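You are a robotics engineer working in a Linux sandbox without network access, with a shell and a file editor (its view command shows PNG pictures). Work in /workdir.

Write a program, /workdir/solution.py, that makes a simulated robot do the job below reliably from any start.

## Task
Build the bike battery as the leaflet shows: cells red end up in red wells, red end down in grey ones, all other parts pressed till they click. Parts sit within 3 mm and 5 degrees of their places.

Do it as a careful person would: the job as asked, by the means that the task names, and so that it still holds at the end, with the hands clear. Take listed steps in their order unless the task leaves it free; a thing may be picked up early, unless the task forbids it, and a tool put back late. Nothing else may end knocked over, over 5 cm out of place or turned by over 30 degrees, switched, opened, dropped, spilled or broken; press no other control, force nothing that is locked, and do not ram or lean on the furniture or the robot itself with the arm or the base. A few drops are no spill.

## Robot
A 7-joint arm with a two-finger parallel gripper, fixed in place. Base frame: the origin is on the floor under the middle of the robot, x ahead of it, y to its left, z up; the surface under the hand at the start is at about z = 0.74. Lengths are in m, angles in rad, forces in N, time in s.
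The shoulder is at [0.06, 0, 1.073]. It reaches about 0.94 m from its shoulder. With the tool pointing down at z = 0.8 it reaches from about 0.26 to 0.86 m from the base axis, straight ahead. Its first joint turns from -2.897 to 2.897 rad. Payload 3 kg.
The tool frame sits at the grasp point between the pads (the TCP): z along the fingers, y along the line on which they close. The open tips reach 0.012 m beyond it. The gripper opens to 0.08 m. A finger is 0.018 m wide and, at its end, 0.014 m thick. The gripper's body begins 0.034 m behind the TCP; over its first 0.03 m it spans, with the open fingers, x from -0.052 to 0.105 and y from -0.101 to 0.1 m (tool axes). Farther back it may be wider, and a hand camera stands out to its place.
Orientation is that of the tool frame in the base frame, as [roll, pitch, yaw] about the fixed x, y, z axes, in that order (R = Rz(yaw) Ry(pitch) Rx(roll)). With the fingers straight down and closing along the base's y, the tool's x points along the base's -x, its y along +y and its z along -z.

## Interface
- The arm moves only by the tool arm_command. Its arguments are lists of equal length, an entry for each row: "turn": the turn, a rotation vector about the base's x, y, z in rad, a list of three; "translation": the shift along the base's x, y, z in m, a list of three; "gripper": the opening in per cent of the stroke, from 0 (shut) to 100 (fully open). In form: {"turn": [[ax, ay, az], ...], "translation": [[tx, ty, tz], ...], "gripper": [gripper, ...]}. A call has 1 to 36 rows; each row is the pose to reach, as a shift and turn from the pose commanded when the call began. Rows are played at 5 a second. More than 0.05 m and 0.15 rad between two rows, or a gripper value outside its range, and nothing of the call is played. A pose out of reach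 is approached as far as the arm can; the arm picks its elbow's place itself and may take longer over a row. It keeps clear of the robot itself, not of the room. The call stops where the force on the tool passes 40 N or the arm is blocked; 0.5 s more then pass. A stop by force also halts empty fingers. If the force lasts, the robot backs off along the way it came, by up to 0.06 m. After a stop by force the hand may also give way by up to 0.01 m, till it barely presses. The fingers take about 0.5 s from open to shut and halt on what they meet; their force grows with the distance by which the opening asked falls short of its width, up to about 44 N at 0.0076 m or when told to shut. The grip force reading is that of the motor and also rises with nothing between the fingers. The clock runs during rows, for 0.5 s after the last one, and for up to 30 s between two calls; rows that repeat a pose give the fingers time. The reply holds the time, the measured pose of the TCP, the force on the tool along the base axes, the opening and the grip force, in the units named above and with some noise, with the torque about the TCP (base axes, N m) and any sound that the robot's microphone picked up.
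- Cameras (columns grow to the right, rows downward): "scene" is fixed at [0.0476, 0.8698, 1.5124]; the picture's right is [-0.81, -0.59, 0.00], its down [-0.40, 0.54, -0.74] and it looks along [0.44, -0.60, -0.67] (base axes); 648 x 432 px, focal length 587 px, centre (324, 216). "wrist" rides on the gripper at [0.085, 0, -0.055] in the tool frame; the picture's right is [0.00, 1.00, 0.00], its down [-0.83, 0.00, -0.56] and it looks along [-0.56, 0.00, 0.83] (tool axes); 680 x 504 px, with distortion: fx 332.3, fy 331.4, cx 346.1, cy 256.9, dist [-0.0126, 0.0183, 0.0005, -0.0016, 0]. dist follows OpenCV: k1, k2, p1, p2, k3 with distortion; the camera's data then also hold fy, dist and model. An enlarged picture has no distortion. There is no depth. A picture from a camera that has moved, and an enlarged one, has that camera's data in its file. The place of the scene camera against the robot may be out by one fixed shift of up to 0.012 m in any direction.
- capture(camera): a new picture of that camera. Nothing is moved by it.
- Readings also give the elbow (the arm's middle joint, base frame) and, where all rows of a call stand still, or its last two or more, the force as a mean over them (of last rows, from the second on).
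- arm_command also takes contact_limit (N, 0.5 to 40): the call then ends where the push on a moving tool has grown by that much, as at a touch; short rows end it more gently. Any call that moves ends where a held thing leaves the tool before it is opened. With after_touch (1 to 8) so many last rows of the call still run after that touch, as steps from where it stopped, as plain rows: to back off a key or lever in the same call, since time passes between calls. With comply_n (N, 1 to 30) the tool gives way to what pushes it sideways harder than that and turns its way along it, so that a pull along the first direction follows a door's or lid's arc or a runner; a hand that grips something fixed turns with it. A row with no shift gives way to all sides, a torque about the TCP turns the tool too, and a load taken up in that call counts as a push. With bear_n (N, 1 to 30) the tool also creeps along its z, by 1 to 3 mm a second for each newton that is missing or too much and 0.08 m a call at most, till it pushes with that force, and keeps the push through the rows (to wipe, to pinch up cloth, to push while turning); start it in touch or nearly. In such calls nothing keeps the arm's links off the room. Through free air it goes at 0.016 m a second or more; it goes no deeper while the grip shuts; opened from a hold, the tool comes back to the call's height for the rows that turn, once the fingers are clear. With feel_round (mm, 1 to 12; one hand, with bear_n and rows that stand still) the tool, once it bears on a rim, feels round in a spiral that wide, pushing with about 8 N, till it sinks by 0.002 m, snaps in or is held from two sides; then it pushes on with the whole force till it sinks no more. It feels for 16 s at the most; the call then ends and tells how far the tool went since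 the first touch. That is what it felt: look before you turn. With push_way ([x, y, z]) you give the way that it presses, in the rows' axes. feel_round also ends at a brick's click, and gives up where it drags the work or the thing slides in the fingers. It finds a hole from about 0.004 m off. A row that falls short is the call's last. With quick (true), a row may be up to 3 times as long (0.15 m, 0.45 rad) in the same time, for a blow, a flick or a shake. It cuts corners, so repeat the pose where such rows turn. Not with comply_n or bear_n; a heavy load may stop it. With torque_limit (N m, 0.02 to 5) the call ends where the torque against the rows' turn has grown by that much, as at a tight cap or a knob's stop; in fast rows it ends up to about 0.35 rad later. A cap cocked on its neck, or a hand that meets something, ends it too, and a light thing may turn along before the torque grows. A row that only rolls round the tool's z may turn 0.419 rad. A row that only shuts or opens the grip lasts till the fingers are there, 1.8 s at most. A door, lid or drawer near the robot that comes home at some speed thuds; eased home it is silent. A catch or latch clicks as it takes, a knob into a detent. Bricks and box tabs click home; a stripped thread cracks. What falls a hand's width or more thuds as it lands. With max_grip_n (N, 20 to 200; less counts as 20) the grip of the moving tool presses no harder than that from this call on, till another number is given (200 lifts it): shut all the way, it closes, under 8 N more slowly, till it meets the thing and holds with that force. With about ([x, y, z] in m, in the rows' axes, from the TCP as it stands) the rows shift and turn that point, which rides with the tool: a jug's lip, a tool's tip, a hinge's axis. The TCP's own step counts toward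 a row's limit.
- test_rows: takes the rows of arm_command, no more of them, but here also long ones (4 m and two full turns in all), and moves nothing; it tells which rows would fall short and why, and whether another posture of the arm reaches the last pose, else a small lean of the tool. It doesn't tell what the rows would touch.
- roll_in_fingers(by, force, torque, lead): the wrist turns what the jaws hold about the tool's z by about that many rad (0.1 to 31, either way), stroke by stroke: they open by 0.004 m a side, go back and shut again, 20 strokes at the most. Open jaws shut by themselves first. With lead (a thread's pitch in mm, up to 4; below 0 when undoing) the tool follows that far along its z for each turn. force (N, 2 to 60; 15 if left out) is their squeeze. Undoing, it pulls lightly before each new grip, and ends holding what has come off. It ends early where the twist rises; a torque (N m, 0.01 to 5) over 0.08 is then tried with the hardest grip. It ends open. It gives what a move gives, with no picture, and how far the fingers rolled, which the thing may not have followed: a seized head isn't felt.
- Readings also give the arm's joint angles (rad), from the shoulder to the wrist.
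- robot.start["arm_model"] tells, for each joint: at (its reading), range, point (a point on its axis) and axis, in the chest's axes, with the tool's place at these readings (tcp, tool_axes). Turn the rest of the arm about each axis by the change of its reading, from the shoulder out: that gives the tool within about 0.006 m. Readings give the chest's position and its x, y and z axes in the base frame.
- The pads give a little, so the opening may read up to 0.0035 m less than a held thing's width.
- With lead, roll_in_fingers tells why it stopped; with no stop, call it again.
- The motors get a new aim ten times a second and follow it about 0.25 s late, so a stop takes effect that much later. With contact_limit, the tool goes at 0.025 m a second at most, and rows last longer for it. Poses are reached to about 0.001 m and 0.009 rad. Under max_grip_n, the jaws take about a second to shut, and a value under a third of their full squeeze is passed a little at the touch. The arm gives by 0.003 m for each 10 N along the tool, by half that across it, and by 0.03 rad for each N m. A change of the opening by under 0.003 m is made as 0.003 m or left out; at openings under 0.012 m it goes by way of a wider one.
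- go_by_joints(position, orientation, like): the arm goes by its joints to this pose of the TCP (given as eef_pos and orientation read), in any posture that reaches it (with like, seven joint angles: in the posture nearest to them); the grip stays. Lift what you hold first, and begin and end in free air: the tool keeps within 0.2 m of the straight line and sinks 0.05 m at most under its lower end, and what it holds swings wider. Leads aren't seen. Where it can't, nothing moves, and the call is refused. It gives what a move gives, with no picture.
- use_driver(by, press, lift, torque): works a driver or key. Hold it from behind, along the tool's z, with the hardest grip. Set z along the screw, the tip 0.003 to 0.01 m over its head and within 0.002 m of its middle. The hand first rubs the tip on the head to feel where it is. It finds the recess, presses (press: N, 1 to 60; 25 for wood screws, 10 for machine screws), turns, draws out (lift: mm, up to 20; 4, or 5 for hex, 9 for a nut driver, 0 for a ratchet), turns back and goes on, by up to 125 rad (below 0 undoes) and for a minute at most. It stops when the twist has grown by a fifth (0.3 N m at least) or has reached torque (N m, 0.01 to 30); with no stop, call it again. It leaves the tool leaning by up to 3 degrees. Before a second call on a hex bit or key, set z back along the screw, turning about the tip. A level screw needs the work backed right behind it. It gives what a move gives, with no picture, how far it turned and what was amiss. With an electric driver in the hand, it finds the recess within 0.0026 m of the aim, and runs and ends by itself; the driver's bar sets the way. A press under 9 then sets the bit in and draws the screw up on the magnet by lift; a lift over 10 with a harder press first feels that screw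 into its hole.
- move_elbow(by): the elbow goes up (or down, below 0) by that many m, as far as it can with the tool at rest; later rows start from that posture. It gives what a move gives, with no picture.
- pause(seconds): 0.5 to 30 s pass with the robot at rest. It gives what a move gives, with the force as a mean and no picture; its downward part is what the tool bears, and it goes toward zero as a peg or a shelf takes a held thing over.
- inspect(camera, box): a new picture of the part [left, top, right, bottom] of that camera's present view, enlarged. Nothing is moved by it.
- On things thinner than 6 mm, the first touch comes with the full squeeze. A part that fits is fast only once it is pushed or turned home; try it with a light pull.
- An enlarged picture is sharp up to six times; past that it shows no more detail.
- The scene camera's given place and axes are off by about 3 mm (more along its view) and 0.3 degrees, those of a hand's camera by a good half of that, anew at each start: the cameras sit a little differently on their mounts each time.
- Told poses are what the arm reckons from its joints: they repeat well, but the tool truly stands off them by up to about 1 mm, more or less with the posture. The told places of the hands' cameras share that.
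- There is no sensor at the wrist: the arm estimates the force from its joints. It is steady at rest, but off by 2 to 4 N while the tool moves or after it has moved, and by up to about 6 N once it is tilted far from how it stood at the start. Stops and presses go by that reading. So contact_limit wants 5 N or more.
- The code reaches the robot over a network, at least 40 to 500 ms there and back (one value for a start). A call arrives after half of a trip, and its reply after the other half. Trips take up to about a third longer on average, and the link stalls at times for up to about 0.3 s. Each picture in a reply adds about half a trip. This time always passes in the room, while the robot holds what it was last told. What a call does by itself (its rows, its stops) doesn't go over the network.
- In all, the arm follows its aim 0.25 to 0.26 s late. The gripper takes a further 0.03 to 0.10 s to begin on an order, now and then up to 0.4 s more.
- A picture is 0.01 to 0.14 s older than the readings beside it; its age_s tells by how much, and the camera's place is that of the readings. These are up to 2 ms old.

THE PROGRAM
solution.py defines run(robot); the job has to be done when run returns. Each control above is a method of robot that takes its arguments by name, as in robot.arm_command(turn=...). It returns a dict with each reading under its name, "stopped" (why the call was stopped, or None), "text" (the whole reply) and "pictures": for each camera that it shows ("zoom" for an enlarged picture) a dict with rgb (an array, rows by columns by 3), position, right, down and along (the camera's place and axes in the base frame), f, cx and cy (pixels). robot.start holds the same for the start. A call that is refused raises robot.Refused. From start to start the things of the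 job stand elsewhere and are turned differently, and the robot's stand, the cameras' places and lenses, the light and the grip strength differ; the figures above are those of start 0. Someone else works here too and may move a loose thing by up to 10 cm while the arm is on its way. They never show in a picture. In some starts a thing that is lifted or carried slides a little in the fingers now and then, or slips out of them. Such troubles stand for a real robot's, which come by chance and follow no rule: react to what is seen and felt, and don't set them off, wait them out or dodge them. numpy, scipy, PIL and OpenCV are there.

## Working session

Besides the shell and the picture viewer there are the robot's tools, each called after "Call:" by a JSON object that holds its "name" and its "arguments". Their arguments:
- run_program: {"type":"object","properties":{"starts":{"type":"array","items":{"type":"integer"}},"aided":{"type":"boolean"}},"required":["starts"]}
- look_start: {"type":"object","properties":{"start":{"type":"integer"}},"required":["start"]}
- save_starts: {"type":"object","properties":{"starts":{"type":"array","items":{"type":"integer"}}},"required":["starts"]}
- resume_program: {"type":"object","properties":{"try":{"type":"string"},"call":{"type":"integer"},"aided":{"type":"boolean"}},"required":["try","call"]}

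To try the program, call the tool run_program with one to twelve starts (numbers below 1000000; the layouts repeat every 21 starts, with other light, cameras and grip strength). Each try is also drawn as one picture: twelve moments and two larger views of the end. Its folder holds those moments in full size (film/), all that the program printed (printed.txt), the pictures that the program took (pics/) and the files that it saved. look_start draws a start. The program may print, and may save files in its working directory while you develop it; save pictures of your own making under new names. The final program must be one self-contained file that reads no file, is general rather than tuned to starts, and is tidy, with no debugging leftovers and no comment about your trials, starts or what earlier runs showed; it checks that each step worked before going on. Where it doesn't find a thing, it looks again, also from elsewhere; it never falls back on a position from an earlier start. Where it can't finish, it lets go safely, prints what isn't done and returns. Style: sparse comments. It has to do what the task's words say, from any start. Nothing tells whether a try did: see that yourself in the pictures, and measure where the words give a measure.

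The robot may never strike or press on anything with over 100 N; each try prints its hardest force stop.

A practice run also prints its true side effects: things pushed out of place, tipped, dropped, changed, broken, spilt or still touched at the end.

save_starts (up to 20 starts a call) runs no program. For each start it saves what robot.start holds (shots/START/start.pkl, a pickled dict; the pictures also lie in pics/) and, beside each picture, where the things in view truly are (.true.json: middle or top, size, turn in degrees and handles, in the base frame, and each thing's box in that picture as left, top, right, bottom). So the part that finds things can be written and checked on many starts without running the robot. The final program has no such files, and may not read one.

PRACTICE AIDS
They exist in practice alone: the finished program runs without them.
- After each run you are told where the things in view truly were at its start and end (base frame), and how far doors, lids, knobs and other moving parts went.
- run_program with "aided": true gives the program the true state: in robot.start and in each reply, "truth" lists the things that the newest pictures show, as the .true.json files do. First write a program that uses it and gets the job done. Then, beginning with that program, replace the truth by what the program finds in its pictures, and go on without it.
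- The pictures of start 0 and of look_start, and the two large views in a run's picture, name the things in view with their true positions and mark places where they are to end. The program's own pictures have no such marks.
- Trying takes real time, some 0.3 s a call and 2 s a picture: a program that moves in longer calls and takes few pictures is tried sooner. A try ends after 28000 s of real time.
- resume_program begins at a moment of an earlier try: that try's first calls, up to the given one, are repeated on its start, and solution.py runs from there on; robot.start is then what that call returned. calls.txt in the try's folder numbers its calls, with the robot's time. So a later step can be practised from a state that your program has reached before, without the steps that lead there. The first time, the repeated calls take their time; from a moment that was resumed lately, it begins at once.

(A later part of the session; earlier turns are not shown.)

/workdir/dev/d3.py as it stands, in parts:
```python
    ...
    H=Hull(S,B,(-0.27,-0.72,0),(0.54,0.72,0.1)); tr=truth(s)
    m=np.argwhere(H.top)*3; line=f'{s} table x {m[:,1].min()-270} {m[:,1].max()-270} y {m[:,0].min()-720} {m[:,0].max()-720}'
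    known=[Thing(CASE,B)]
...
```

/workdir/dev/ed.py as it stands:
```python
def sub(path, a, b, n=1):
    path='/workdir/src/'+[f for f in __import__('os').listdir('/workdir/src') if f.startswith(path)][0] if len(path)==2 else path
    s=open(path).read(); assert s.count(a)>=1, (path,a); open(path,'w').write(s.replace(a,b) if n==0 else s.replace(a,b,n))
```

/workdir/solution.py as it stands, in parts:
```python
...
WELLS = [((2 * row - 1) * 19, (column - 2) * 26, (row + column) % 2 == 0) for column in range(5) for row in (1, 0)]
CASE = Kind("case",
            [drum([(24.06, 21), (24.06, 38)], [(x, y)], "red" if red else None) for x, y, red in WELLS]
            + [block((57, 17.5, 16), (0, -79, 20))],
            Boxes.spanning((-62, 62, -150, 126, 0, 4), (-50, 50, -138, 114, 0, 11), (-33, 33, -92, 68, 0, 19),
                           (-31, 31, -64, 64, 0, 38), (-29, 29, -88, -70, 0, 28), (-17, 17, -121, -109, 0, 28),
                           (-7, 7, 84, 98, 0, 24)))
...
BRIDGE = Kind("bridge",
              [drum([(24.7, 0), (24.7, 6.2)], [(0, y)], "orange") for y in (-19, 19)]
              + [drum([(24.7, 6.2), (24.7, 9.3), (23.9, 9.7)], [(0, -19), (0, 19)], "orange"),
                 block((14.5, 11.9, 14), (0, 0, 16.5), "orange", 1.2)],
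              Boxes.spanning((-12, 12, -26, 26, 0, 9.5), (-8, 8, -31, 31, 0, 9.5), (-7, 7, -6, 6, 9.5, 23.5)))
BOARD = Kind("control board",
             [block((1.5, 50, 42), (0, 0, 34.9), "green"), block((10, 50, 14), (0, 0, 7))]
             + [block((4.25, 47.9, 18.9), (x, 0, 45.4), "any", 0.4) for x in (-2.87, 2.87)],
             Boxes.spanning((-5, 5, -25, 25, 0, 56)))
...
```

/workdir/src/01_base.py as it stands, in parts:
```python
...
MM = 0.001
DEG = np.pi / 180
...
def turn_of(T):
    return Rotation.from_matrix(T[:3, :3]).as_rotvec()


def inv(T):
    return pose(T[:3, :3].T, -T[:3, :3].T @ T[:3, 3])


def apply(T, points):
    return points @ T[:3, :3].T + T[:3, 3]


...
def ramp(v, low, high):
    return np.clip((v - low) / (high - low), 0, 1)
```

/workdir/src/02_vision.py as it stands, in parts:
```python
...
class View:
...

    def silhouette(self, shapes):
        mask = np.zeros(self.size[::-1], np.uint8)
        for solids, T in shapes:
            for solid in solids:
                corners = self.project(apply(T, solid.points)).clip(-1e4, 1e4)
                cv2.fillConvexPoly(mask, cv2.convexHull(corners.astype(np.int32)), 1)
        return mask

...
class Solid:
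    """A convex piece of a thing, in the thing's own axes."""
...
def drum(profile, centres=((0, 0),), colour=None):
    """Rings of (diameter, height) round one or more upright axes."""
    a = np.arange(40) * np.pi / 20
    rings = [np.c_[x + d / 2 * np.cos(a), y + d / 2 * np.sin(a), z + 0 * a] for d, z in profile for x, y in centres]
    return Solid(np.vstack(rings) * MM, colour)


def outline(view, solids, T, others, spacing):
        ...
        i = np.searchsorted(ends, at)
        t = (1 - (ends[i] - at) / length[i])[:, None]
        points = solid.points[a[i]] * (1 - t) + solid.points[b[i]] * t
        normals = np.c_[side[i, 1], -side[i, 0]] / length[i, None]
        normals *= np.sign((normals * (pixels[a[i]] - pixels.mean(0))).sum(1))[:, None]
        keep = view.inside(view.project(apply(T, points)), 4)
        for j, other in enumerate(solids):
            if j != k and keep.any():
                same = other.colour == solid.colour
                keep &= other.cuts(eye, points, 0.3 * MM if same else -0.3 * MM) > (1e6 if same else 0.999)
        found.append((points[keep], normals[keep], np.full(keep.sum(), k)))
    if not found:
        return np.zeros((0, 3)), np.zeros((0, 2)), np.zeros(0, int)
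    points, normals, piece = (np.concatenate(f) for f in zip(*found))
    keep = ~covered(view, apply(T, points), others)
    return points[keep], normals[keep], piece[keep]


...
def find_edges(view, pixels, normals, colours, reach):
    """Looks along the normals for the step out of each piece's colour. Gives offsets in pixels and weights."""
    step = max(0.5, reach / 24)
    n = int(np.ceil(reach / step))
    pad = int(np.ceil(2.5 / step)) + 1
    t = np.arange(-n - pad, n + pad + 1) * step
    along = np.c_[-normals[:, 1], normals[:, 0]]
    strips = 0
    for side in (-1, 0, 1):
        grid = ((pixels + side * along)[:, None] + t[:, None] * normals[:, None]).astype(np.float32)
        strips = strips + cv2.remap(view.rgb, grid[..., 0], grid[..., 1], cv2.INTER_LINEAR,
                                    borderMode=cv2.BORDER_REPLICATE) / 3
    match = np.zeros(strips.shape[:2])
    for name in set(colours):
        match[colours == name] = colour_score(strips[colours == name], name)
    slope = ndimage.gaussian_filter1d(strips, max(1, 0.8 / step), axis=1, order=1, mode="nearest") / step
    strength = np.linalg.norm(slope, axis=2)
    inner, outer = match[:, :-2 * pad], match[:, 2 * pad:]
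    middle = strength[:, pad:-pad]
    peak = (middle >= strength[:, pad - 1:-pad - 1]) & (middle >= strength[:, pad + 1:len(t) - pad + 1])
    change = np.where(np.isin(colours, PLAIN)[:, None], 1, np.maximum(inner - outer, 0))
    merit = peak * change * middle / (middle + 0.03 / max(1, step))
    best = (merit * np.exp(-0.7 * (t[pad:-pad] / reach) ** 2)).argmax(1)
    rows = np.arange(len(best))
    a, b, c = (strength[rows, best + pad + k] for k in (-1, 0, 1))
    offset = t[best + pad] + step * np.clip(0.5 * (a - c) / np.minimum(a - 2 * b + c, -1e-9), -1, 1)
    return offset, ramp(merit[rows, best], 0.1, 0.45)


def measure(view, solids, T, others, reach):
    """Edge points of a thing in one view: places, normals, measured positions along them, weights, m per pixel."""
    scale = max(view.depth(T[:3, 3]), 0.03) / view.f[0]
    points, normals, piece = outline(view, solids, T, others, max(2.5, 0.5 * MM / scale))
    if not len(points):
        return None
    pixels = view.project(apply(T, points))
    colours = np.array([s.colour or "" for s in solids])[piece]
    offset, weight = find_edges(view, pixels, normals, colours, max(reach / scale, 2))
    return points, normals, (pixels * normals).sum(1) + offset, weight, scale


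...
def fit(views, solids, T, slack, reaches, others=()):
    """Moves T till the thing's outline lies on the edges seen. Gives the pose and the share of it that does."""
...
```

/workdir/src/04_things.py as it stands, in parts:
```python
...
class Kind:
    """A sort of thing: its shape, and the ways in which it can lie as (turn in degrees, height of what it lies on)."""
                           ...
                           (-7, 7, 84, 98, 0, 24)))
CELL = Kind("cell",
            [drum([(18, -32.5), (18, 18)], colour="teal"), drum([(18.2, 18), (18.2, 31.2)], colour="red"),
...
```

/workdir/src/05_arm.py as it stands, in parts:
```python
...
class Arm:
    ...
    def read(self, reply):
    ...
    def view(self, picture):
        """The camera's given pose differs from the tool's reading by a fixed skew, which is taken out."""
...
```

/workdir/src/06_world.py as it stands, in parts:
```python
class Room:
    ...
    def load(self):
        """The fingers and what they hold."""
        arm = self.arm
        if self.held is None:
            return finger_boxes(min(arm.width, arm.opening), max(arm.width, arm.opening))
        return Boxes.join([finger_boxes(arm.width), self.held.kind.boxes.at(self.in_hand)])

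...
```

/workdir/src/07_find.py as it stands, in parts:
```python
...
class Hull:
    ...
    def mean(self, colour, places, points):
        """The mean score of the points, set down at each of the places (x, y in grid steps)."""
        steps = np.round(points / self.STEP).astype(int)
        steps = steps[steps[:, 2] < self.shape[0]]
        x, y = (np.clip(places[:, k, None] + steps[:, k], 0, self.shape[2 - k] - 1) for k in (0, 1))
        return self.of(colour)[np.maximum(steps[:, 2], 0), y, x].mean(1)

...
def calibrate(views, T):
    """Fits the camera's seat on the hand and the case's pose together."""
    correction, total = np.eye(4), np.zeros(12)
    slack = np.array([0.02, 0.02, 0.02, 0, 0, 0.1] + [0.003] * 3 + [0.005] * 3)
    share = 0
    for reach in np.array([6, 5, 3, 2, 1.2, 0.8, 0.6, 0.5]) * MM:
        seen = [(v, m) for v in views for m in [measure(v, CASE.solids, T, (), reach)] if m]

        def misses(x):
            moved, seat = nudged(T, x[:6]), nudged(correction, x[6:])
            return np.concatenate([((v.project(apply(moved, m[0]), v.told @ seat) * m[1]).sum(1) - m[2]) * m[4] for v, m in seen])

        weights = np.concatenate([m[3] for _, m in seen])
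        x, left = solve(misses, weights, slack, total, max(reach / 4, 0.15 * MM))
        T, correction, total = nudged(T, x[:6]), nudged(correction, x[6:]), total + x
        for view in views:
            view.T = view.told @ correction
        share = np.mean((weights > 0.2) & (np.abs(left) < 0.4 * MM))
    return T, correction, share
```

View /workdir/v/a.png

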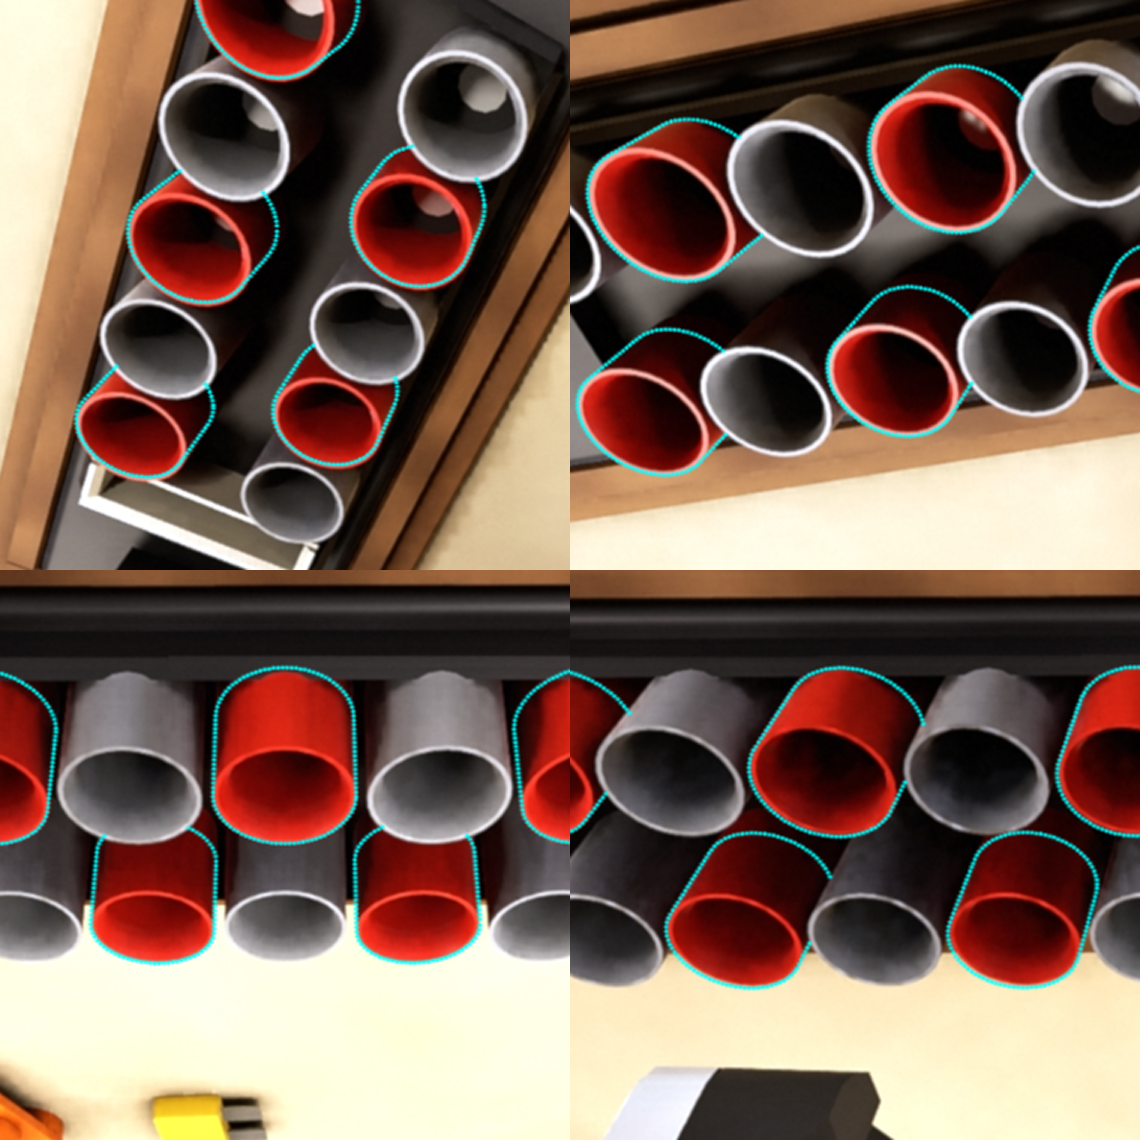

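```bash
cd /workdir && python - <<'EOF'
exec(open('/workdir/dev/ed.py').read())
sub('02','''def measure(view''','''def find_ridges(view, pixels, normals, reach, width):
    """Looks along the normals for a thin bright line. Gives offsets in pixels and weights."""
    step = max(0.5, width / 4)
    n, pad = int(np.ceil(reach / step)), int(np.ceil(1.2 * width / step)) + 1
    t = np.arange(-n - pad, n + pad + 1) * step
    light = ndimage.gaussian_filter1d(view.strips(pixels, normals, t).mean(2), 0.3 * width / step, axis=1, mode="nearest")
    middle = light[:, pad:-pad]
    merit = (middle - np.maximum(light[:, :-2 * pad], light[:, 2 * pad:])) / (middle + 0.1)
    peak = (middle >= light[:, pad - 1:-pad - 1]) & (middle >= light[:, pad + 1:len(t) - pad + 1])
    return summit(light, np.maximum(merit, 0) * peak, t, pad, reach, 0.04, 0.2)


def summit(strength, merit, t, pad, reach, low, high):
    best = (merit * np.exp(-0.7 * (t[pad:-pad] / reach) ** 2)).argmax(1)
    rows = np.arange(len(best))
    a, b, c = (strength[rows, best + pad + k] for k in (-1, 0, 1))
    offset = t[best + pad] + (t[1] - t[0]) * np.clip(0.5 * (a - c) / np.minimum(a - 2 * b + c, -1e-9), -1, 1)
    return offset, ramp(merit[rows, best], low, high)


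def measure(view''')
sub('02','''    best = (merit * np.exp(-0.7 * (t[pad:-pad] / reach) ** 2)).argmax(1)
    rows = np.arange(len(best))
    a, b, c = (strength[rows, best + pad + k] for k in (-1, 0, 1))
    offset = t[best + pad] + step * np.clip(0.5 * (a - c) / np.minimum(a - 2 * b + c, -1e-9), -1, 1)
    return offset, ramp(merit[rows, best], 0.1, 0.45)
''','''    return summit(strength, merit, t, pad, reach, 0.1, 0.45)
''')
sub('02','''    along = np.c_[-normals[:, 1], normals[:, 0]]
    strips = 0
    for side in (-1, 0, 1):
        grid = ((pixels + side * along)[:, None] + t[:, None] * normals[:, None]).astype(np.float32)
        strips = strips + cv2.remap(view.rgb, grid[..., 0], grid[..., 1], cv2.INTER_LINEAR,
                                    borderMode=cv2.BORDER_REPLICATE) / 3
''','''    strips = view.strips(pixels, normals, t)
''')
sub('02','''    def silhouette(''','''    def strips(self, pixels, normals, offsets):
        along = np.c_[-normals[:, 1], normals[:, 0]]
        grids = [((pixels + side * along)[:, None] + offsets[:, None] * normals[:, None]).astype(np.float32) for side in (-1, 0, 1)]
        return sum(cv2.remap(self.rgb, g[..., 0], g[..., 1], cv2.INTER_LINEAR, borderMode=cv2.BORDER_REPLICATE) for g in grids) / 3

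    def silhouette(''')
sub('02','''    return points, normals, (pixels''','''    rims = colours == "rim"
    if rims.any():
        offset[rims], weight[rims] = find_ridges(view, pixels[rims], normals[rims], max(reach / scale, 2), max(1.1 * MM / scale, 1.5))
    return points, normals, (pixels''')
sub('02','''                same = other.colour == solid.colour
''','''                same = other.colour == solid.colour != "rim"
''')
sub('04','''CELL = Kind(''','''RIMS = CASE.solids + [drum([(22.85, 37.95), (22.85, 38)], [(x, y)], "rim") for x, y, _ in WELLS]
CELL = Kind(''')
sub('04','''RIMS = CASE.solids + [''','''RIMS = [Solid(s.points) for s in CASE.solids] + [''')
sub('07','''    for reach in np.array([6, 5, 3, 2, 1.2, 0.8, 0.6, 0.5]) * MM:
        seen = [(v, m) for v in views for m in [measure(v, CASE.solids, T, (), reach)] if m]
''','''    for solids, reach in [(CASE.solids, r * MM) for r in (7, 5, 4, 3)] + [(RIMS, r * MM) for r in (3, 2.5, 2, 2)]:
        seen = [(v, m) for v in views for m in [measure(v, solids, T, (), reach)] if m]
''')
sub('07','max(reach / 4, 0.15 * MM)','reach / 3')
sub('07','np.abs(left) < 0.4 * MM))','np.abs(left) < 0.8 * MM))')
EOF
cat > dev/s4.py <<'EOF'
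exec(open('/workdir/dev/common.py').read())
for s in map(int,sys.argv[1:]):
    B,C,V=survey(s)
    for v in V: v.T=v.told
    B2,C2,share=calibrate(V,B)
    print(s,B2[:3,3]/MM,C2[:3,3]/MM,turn_of(C2)/DEG,round(share,2))
    E=[]
    for v in V:
        T,share=fit([v],RIMS,B2,(0.02,0.02,0.02*(v.tag=='cal'),0,0,0.1),np.array([3,2,1.5,1,0.7])*MM)
        E.append(np.r_[(T[:3,3]-B2[:3,3])/MM,share])
    E=np.array(E)
    if len(sys.argv)<5: print(E.T)
    else: print('   max',np.abs(E[1:8,:3]).max(0),np.abs(E[9:,:2]).max(0))
EOF
export OMP_NUM_THREADS=1 OPENBLAS_NUM_THREADS=1; python dev/s4.py 18 0 8
```

```text
18 [588.86  92.62 740.1 ] [-0.48 -0.81  0.66] [ 0.02 -0.17 -0.15] 0.83
[[-0.69  0.42  0.15 -0.21 -0.46  0.24  0.08  0.33  0.41  0.61 -0.23 -0.54  0.12  0.24 -0.84 -0.92 -0.11]
 [-0.46  0.14  0.09  0.05  0.38 -0.75  0.08 -0.44  0.28 -0.71 -0.46  0.19  0.19  0.91  0.4  -0.46 -1.08]
 [ 0.    1.13 -0.12  0.18 -0.22  0.6   0.49  0.61  0.47  0.    0.    0.    0.    0.    0.    0.    0.  ]
 [ 0.78  0.97  0.72  0.99  0.72  0.99  1.    0.99  0.72  0.74  0.8   0.8   0.78  0.92  0.79  0.81  1.  ]]
0 [539.57 192.36 739.49] [-1.14 -1.15 -1.83] [-0.05 -0.11 -0.08] 0.87
[[-0.28  0.36 -0.01 -0.07 -0.29 -0.08 -0.04  0.25  0.17 -0.36 -0.52 -0.31 -0.27 -0.12 -0.62 -0.22 -0.21]
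 [ 0.45  0.4  -0.04 -0.15 -0.14 -0.34 -0.01 -0.31  0.25  0.57  0.33  0.21 -0.15  0.18  0.11  0.09  0.84]
 [ 0.    0.6   0.03  0.2   0.19  0.36  0.43  0.62  0.08  0.    0.    0.    0.    0.    0.    0.    0.  ]
 [ 0.89  0.98  0.72  0.99  0.74  1.    1.    0.98  0.73  0.75  0.82  0.83  0.78  0.96  0.81  0.87  0.94]]
8 [422.19 482.38 739.55] [-1.78  0.08  1.42] [-0.08  0.08 -0.05] 0.85
[[-0.13 -0.14 -0.31  0.08 -0.51  0.4   0.02  0.44  0.42 -0.6  -0.32 -0.03 -0.18  0.17 -0.12 -0.04 -0.5 ]
 [-0.17  0.16  0.17 -0.2   0.16 -0.27  0.08 -0.06 -0.06 -0.16  0.15  0.05  0.08  0.23 -0.2  -0.06  0.58]
 [ 0.    0.44 -0.06  0.07  0.32  0.6   0.53  0.69  0.32  0.    0.    0.    0.    0.    0.    0.    0.  ]
 [ 0.69  0.97  0.7   0.98  0.7   0.99  1.    0.98  0.73  0.71  0.81  0.82  0.75  0.91  0.79  0.81  0.94]]
```

```bash
cd /workdir && python - <<'EOF'
exec(open('/workdir/dev/ed.py').read())
sub('dev/common.py','''    return B,C,V
''','''    import os
    f=f'/workdir/dev/cal{s}.pkl'
    if not os.path.exists(f):
        for v in V: v.T=v.told
        pickle.dump(calibrate(V,B)[:2],open(f,'wb'))
    B,C=pickle.load(open(f,'rb'))
    for v in V: v.T=v.told@C
    return B,C,V
''')
sub('dev/d3.py',"line=f'{s} table","line=f'{s} {B[2,3]/MM:.1f} {C[:3,3]/MM} {turn_of(C)/DEG} table")
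EOF
export OMP_NUM_THREADS=1 OPENBLAS_NUM_THREADS=1
(python dev/d3.py 0 1 2 3 4 5 6 7 8 9 > /tmp/a.txt 2>&1 &  python dev/d3.py 10 11 12 13 14 15 16 17 18 19 > /tmp/b.txt 2>&1; wait); cat /tmp/a.txt /tmp/b.txt | cut -c1-400 | sed 's/table x [^|]*//; s/aflet 1.1//; s/ 1\/1//g; s/ | /|/g; s/cover\|tray\|stand\|ridge\|t cap\|board//g'
python -c "
import cv2,numpy as np
im=[cv2.imread(f'/workdir/v/s{s:02d}.png') for s in range(20)]
cv2.imwrite('/workdir/v/a.png',cv2.resize(np.vstack([np.hstack(im[i:i+4]) for i in range(0,20,4)]),None,fx=.7,fy=.7,interpolation=cv2.INTER_AREA))"
```

```text
0 739.5 [-1.14 -1.15 -1.83] [-0.05 -0.11 -0.08]| 0.82| 0.89 x| 0.31| 0.60|cell 10/10 0.40 e1.1| 5/5 0.73 e1.0|fuse 0.83 x| 0.98 z| 0.42 e0.8 16s
1 739.6 [ 1.05 -0.9  -1.56] [ 0.02 -0.05 -0.13]| 0.82| 0.87 x| 0.48| 0.48|cell 10/10 0.43 e1.2| 5/5 0.67 e1.1|fuse 0.78 x| 1.00 z| 0.38 e0.6 18s
2 739.8 [-0.58 -0.91  1.21] [-0.33  0.07  0.24]| 0.79| 0.84 x| 0.33| 0.50|cell 10/10 0.30 e1.8| 5/5 0.86 e2.4|fuse 0.71 x| 0.95 z| 0.37 e1.1 17s
3 739.7 [-1.02 -0.18 -0.86] [-0.19  0.01  0.04]| 0.81| 0.71 z| 0.43| 0.64|cell 10/10 0.34 e1.6| 5/5 0.88 e1.0|fuse 0.82 x| 0.96 z| 0.40 e0.6 16s
4 739.6 [-0.56 -0.15  1.36] [ 0.14 -0.02  0.04]| 0.86| 0.86 x| 0.31| 0.50|cell 10/10 0.35 e1.5| 5/5 0.62 e1.2|fuse 0.83 x| 0.98 z| 0.38 e0.7 16s
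5 740.3 [-0.04  0.25 -0.47] [ 0.08 -0.02  0.07]| 0.77| 0.86 x| 0.45| 0.61|cell 10/10 0.43 e1.1| 5/5 0.74 e1.2|fuse 0.81 x| 0.98 z| 0.37 e0.6 17s
6 739.3 [ 0.25 -1.29  1.11] [ 0.03  0.04 -0.22]| 0.69| 0.78 x| 0.31| 0.57|cell 10/10 0.43 e1.6| 5/5 0.52 e734.7 TILT|fuse 0.85 x| 0.97 z| 0.36 e1.6 16s
7 740.2 [-0.05 -0.2  -0.34] [-0.06  0.01 -0.05]| 0.74| 0.85 x| 0.45| 0.61|cell 10/10 0.32 e1.4| 5/5 0.73 e1.0|fuse 0.75 x| 0.97 z| 0.29 e0.6 15s
8 739.6 [-1.78  0.08  1.42] [-0.08  0.08 -0.05]| 0.81| 0.84 x| 0.44| 0.42|cell 10/11 0.06 e1.2| 5/5 0.72 e1.0|fuse 0.86 x| 0.92 z| 0.27 e0.9 17s
9 739.9 [ 1.16 -0.65  0.14] [-0.09  0.13  0.04]| 0.67| 0.81 x| 0.37| 0.55|cell 10/10 0.41 e0.8| 5/5 0.75 e0.9|fuse 0.86 x| 0.98 z| 0.37 e1.0 17s
10 739.9 [ 0.73 -1.41  3.45] [-0.06  0.15  0.26]| 0.83| 0.87 x| 0.40| 0.46|cell 10/10 0.32 e1.1| 5/5 0.76 e1.0|fuse 0.89 x| 0.93 z| 0.20 e3.7 16s
11 739.9 [ 0.35 -0.45 -1.64] [-0.08  0.02 -0.02]| 0.66| 0.84 x| 0.45| 0.59|cell 10/10 0.35 e0.9| 5/5 0.57 e0.8|fuse 0.86 x| 0.96 z| 0.35 e0.7 18s
12 740.0 [-0.4  -1.38  1.73] [ 0.01 -0.07 -0.01]| 0.79| 0.86 x| 0.40| 0.51|cell 10/10 0.41 e1.1| 5/5 0.65 e1.4|fuse 0.82 x| 0.98 z| 0.36 e0.6 17s
13 739.0 [-0.95 -0.3  -5.24] [-0.09  0.08 -0.03]| 0.76| 0.83 x| 0.38| 0.62|cell 10/10 0.31 e1.3| 5/5 0.67 e0.8|fuse 0.76 x| 0.95 z| 0.35 e1.1 16s
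14 739.2 [-0.56 -1.34 -0.9 ] [0.07 0.12 0.19]| 0.80| 0.84 x| 0.46| 0.51|cell 10/10 0.38 e1.0| 5/5 0.72 e1.2|fuse 0.86 x| 0.94 z| 0.32 e1.4 19s
15 740.1 [ 0.68 -1.45  1.06] [0.04 0.08 0.05]| 0.81| 0.90 x| 0.47| 0.65|cell 10/10 0.40 e1.8| 5/5 0.56 e1.4|fuse 0.75 x| 0.96 z| 0.32 e0.3 17s
16 739.7 [-0.23  1.43  2.04] [ 0.1  -0.15  0.06]| 0.74| 0.86 x| 0.37| 0.60|cell 10/10 0.38 e0.8| 5/5 0.64 e0.8|fuse 0.91 x| 0.99 z| 0.43 e0.4 17s
17 739.9 [-1.34  0.2   1.04] [-0.09  0.03 -0.11]| 0.74| 0.86 x| 0.46| 0.60|cell 10/10 0.40 L1 e2.1| 5/5 0.76 e1.3|fuse 0.70 x| 0.97 z| 0.33 e1.0 15s
18 740.1 [-0.48 -0.81  0.66] [ 0.02 -0.17 -0.15]| 0.88| 0.94 x| 0.34| 0.54|cell 10/10 0.31 e2.8| 5/5 0.70 e1.7|fuse 0.89 x| 0.95 z| 0.30 e0.6 17s
19 739.7 [1.46 0.87 1.81] [-0.07 -0.    0.02]| 0.76| 0.91 x| 0.29| 0.64|cell 10/10 0.44 e2.7| 5/5 0.72 e1.8|fuse 0.79 x| 0.99 z| 0.40 e2.2 15s
```

View /workdir/v/a.png

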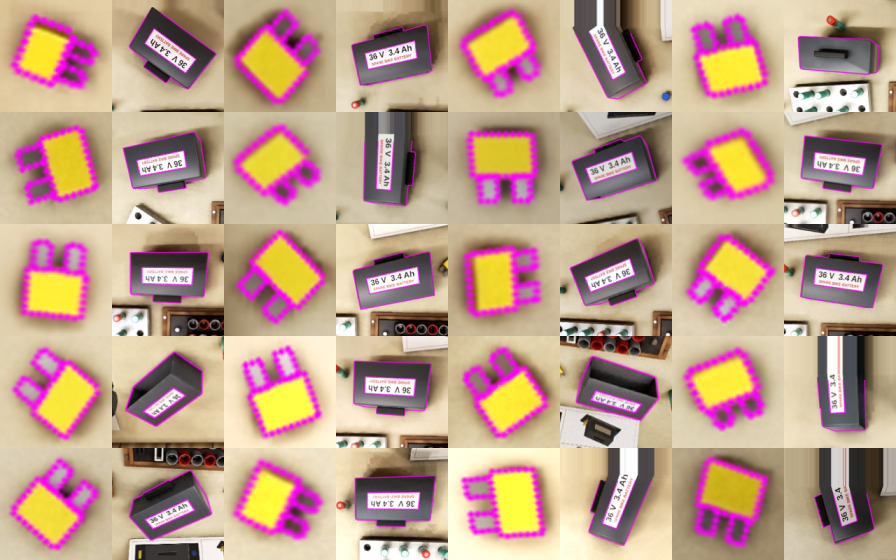

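```bash
cd /workdir && cat > dev/s5.py <<'EOF'
exec(open('/workdir/dev/common.py').read())
rows=[]
for s,k in ((6,BRIDGE),(10,BOARD)):
    B,C,V=survey(s); S=[v for v in V if v.tag!='cal']
    _,_,things,mask,_=world(s)
    P=np.array([t['centre'] for t in truth(s) if t['name']=={BRIDGE:'cell bridge',BOARD:'control board'}[k]])
    ts=[t for t in things if t.kind is k]
    t=max(ts,key=lambda t:np.linalg.norm(P-t.middle(),axis=1).min())
    print(apply(inv(B),t.middle()),t.T[2])
    m=np.argwhere(mask)*3; print(m[:,1].min()-270,m[:,1].max()-270,m[:,0].min()-720,m[:,0].max()-720)
    rows.append(np.hstack(crops(S,t.middle(),0.06,[t],n=7,size=190)))
    if k is BRIDGE:
        p=max(P,key=lambda p:min(np.linalg.norm(p-t.middle()) for t in ts)); print(apply(inv(B),p))
        rows.append(np.hstack(crops(S,p,0.06,[],n=7,size=190)))
cv2.imwrite('/workdir/v/a.png',np.vstack(rows))
EOF
export OMP_NUM_THREADS=1 OPENBLAS_NUM_THREADS=1; python dev/s5.py
```

```text
[0.35 0.67 0.01] [-1.    0.    0.    0.75]
-210 531 -690 666
[-0.02 -0.43  0.01]
[ 0.17 -0.11  0.04] [0.   0.   1.   0.75]
-210 525 -690 666
```

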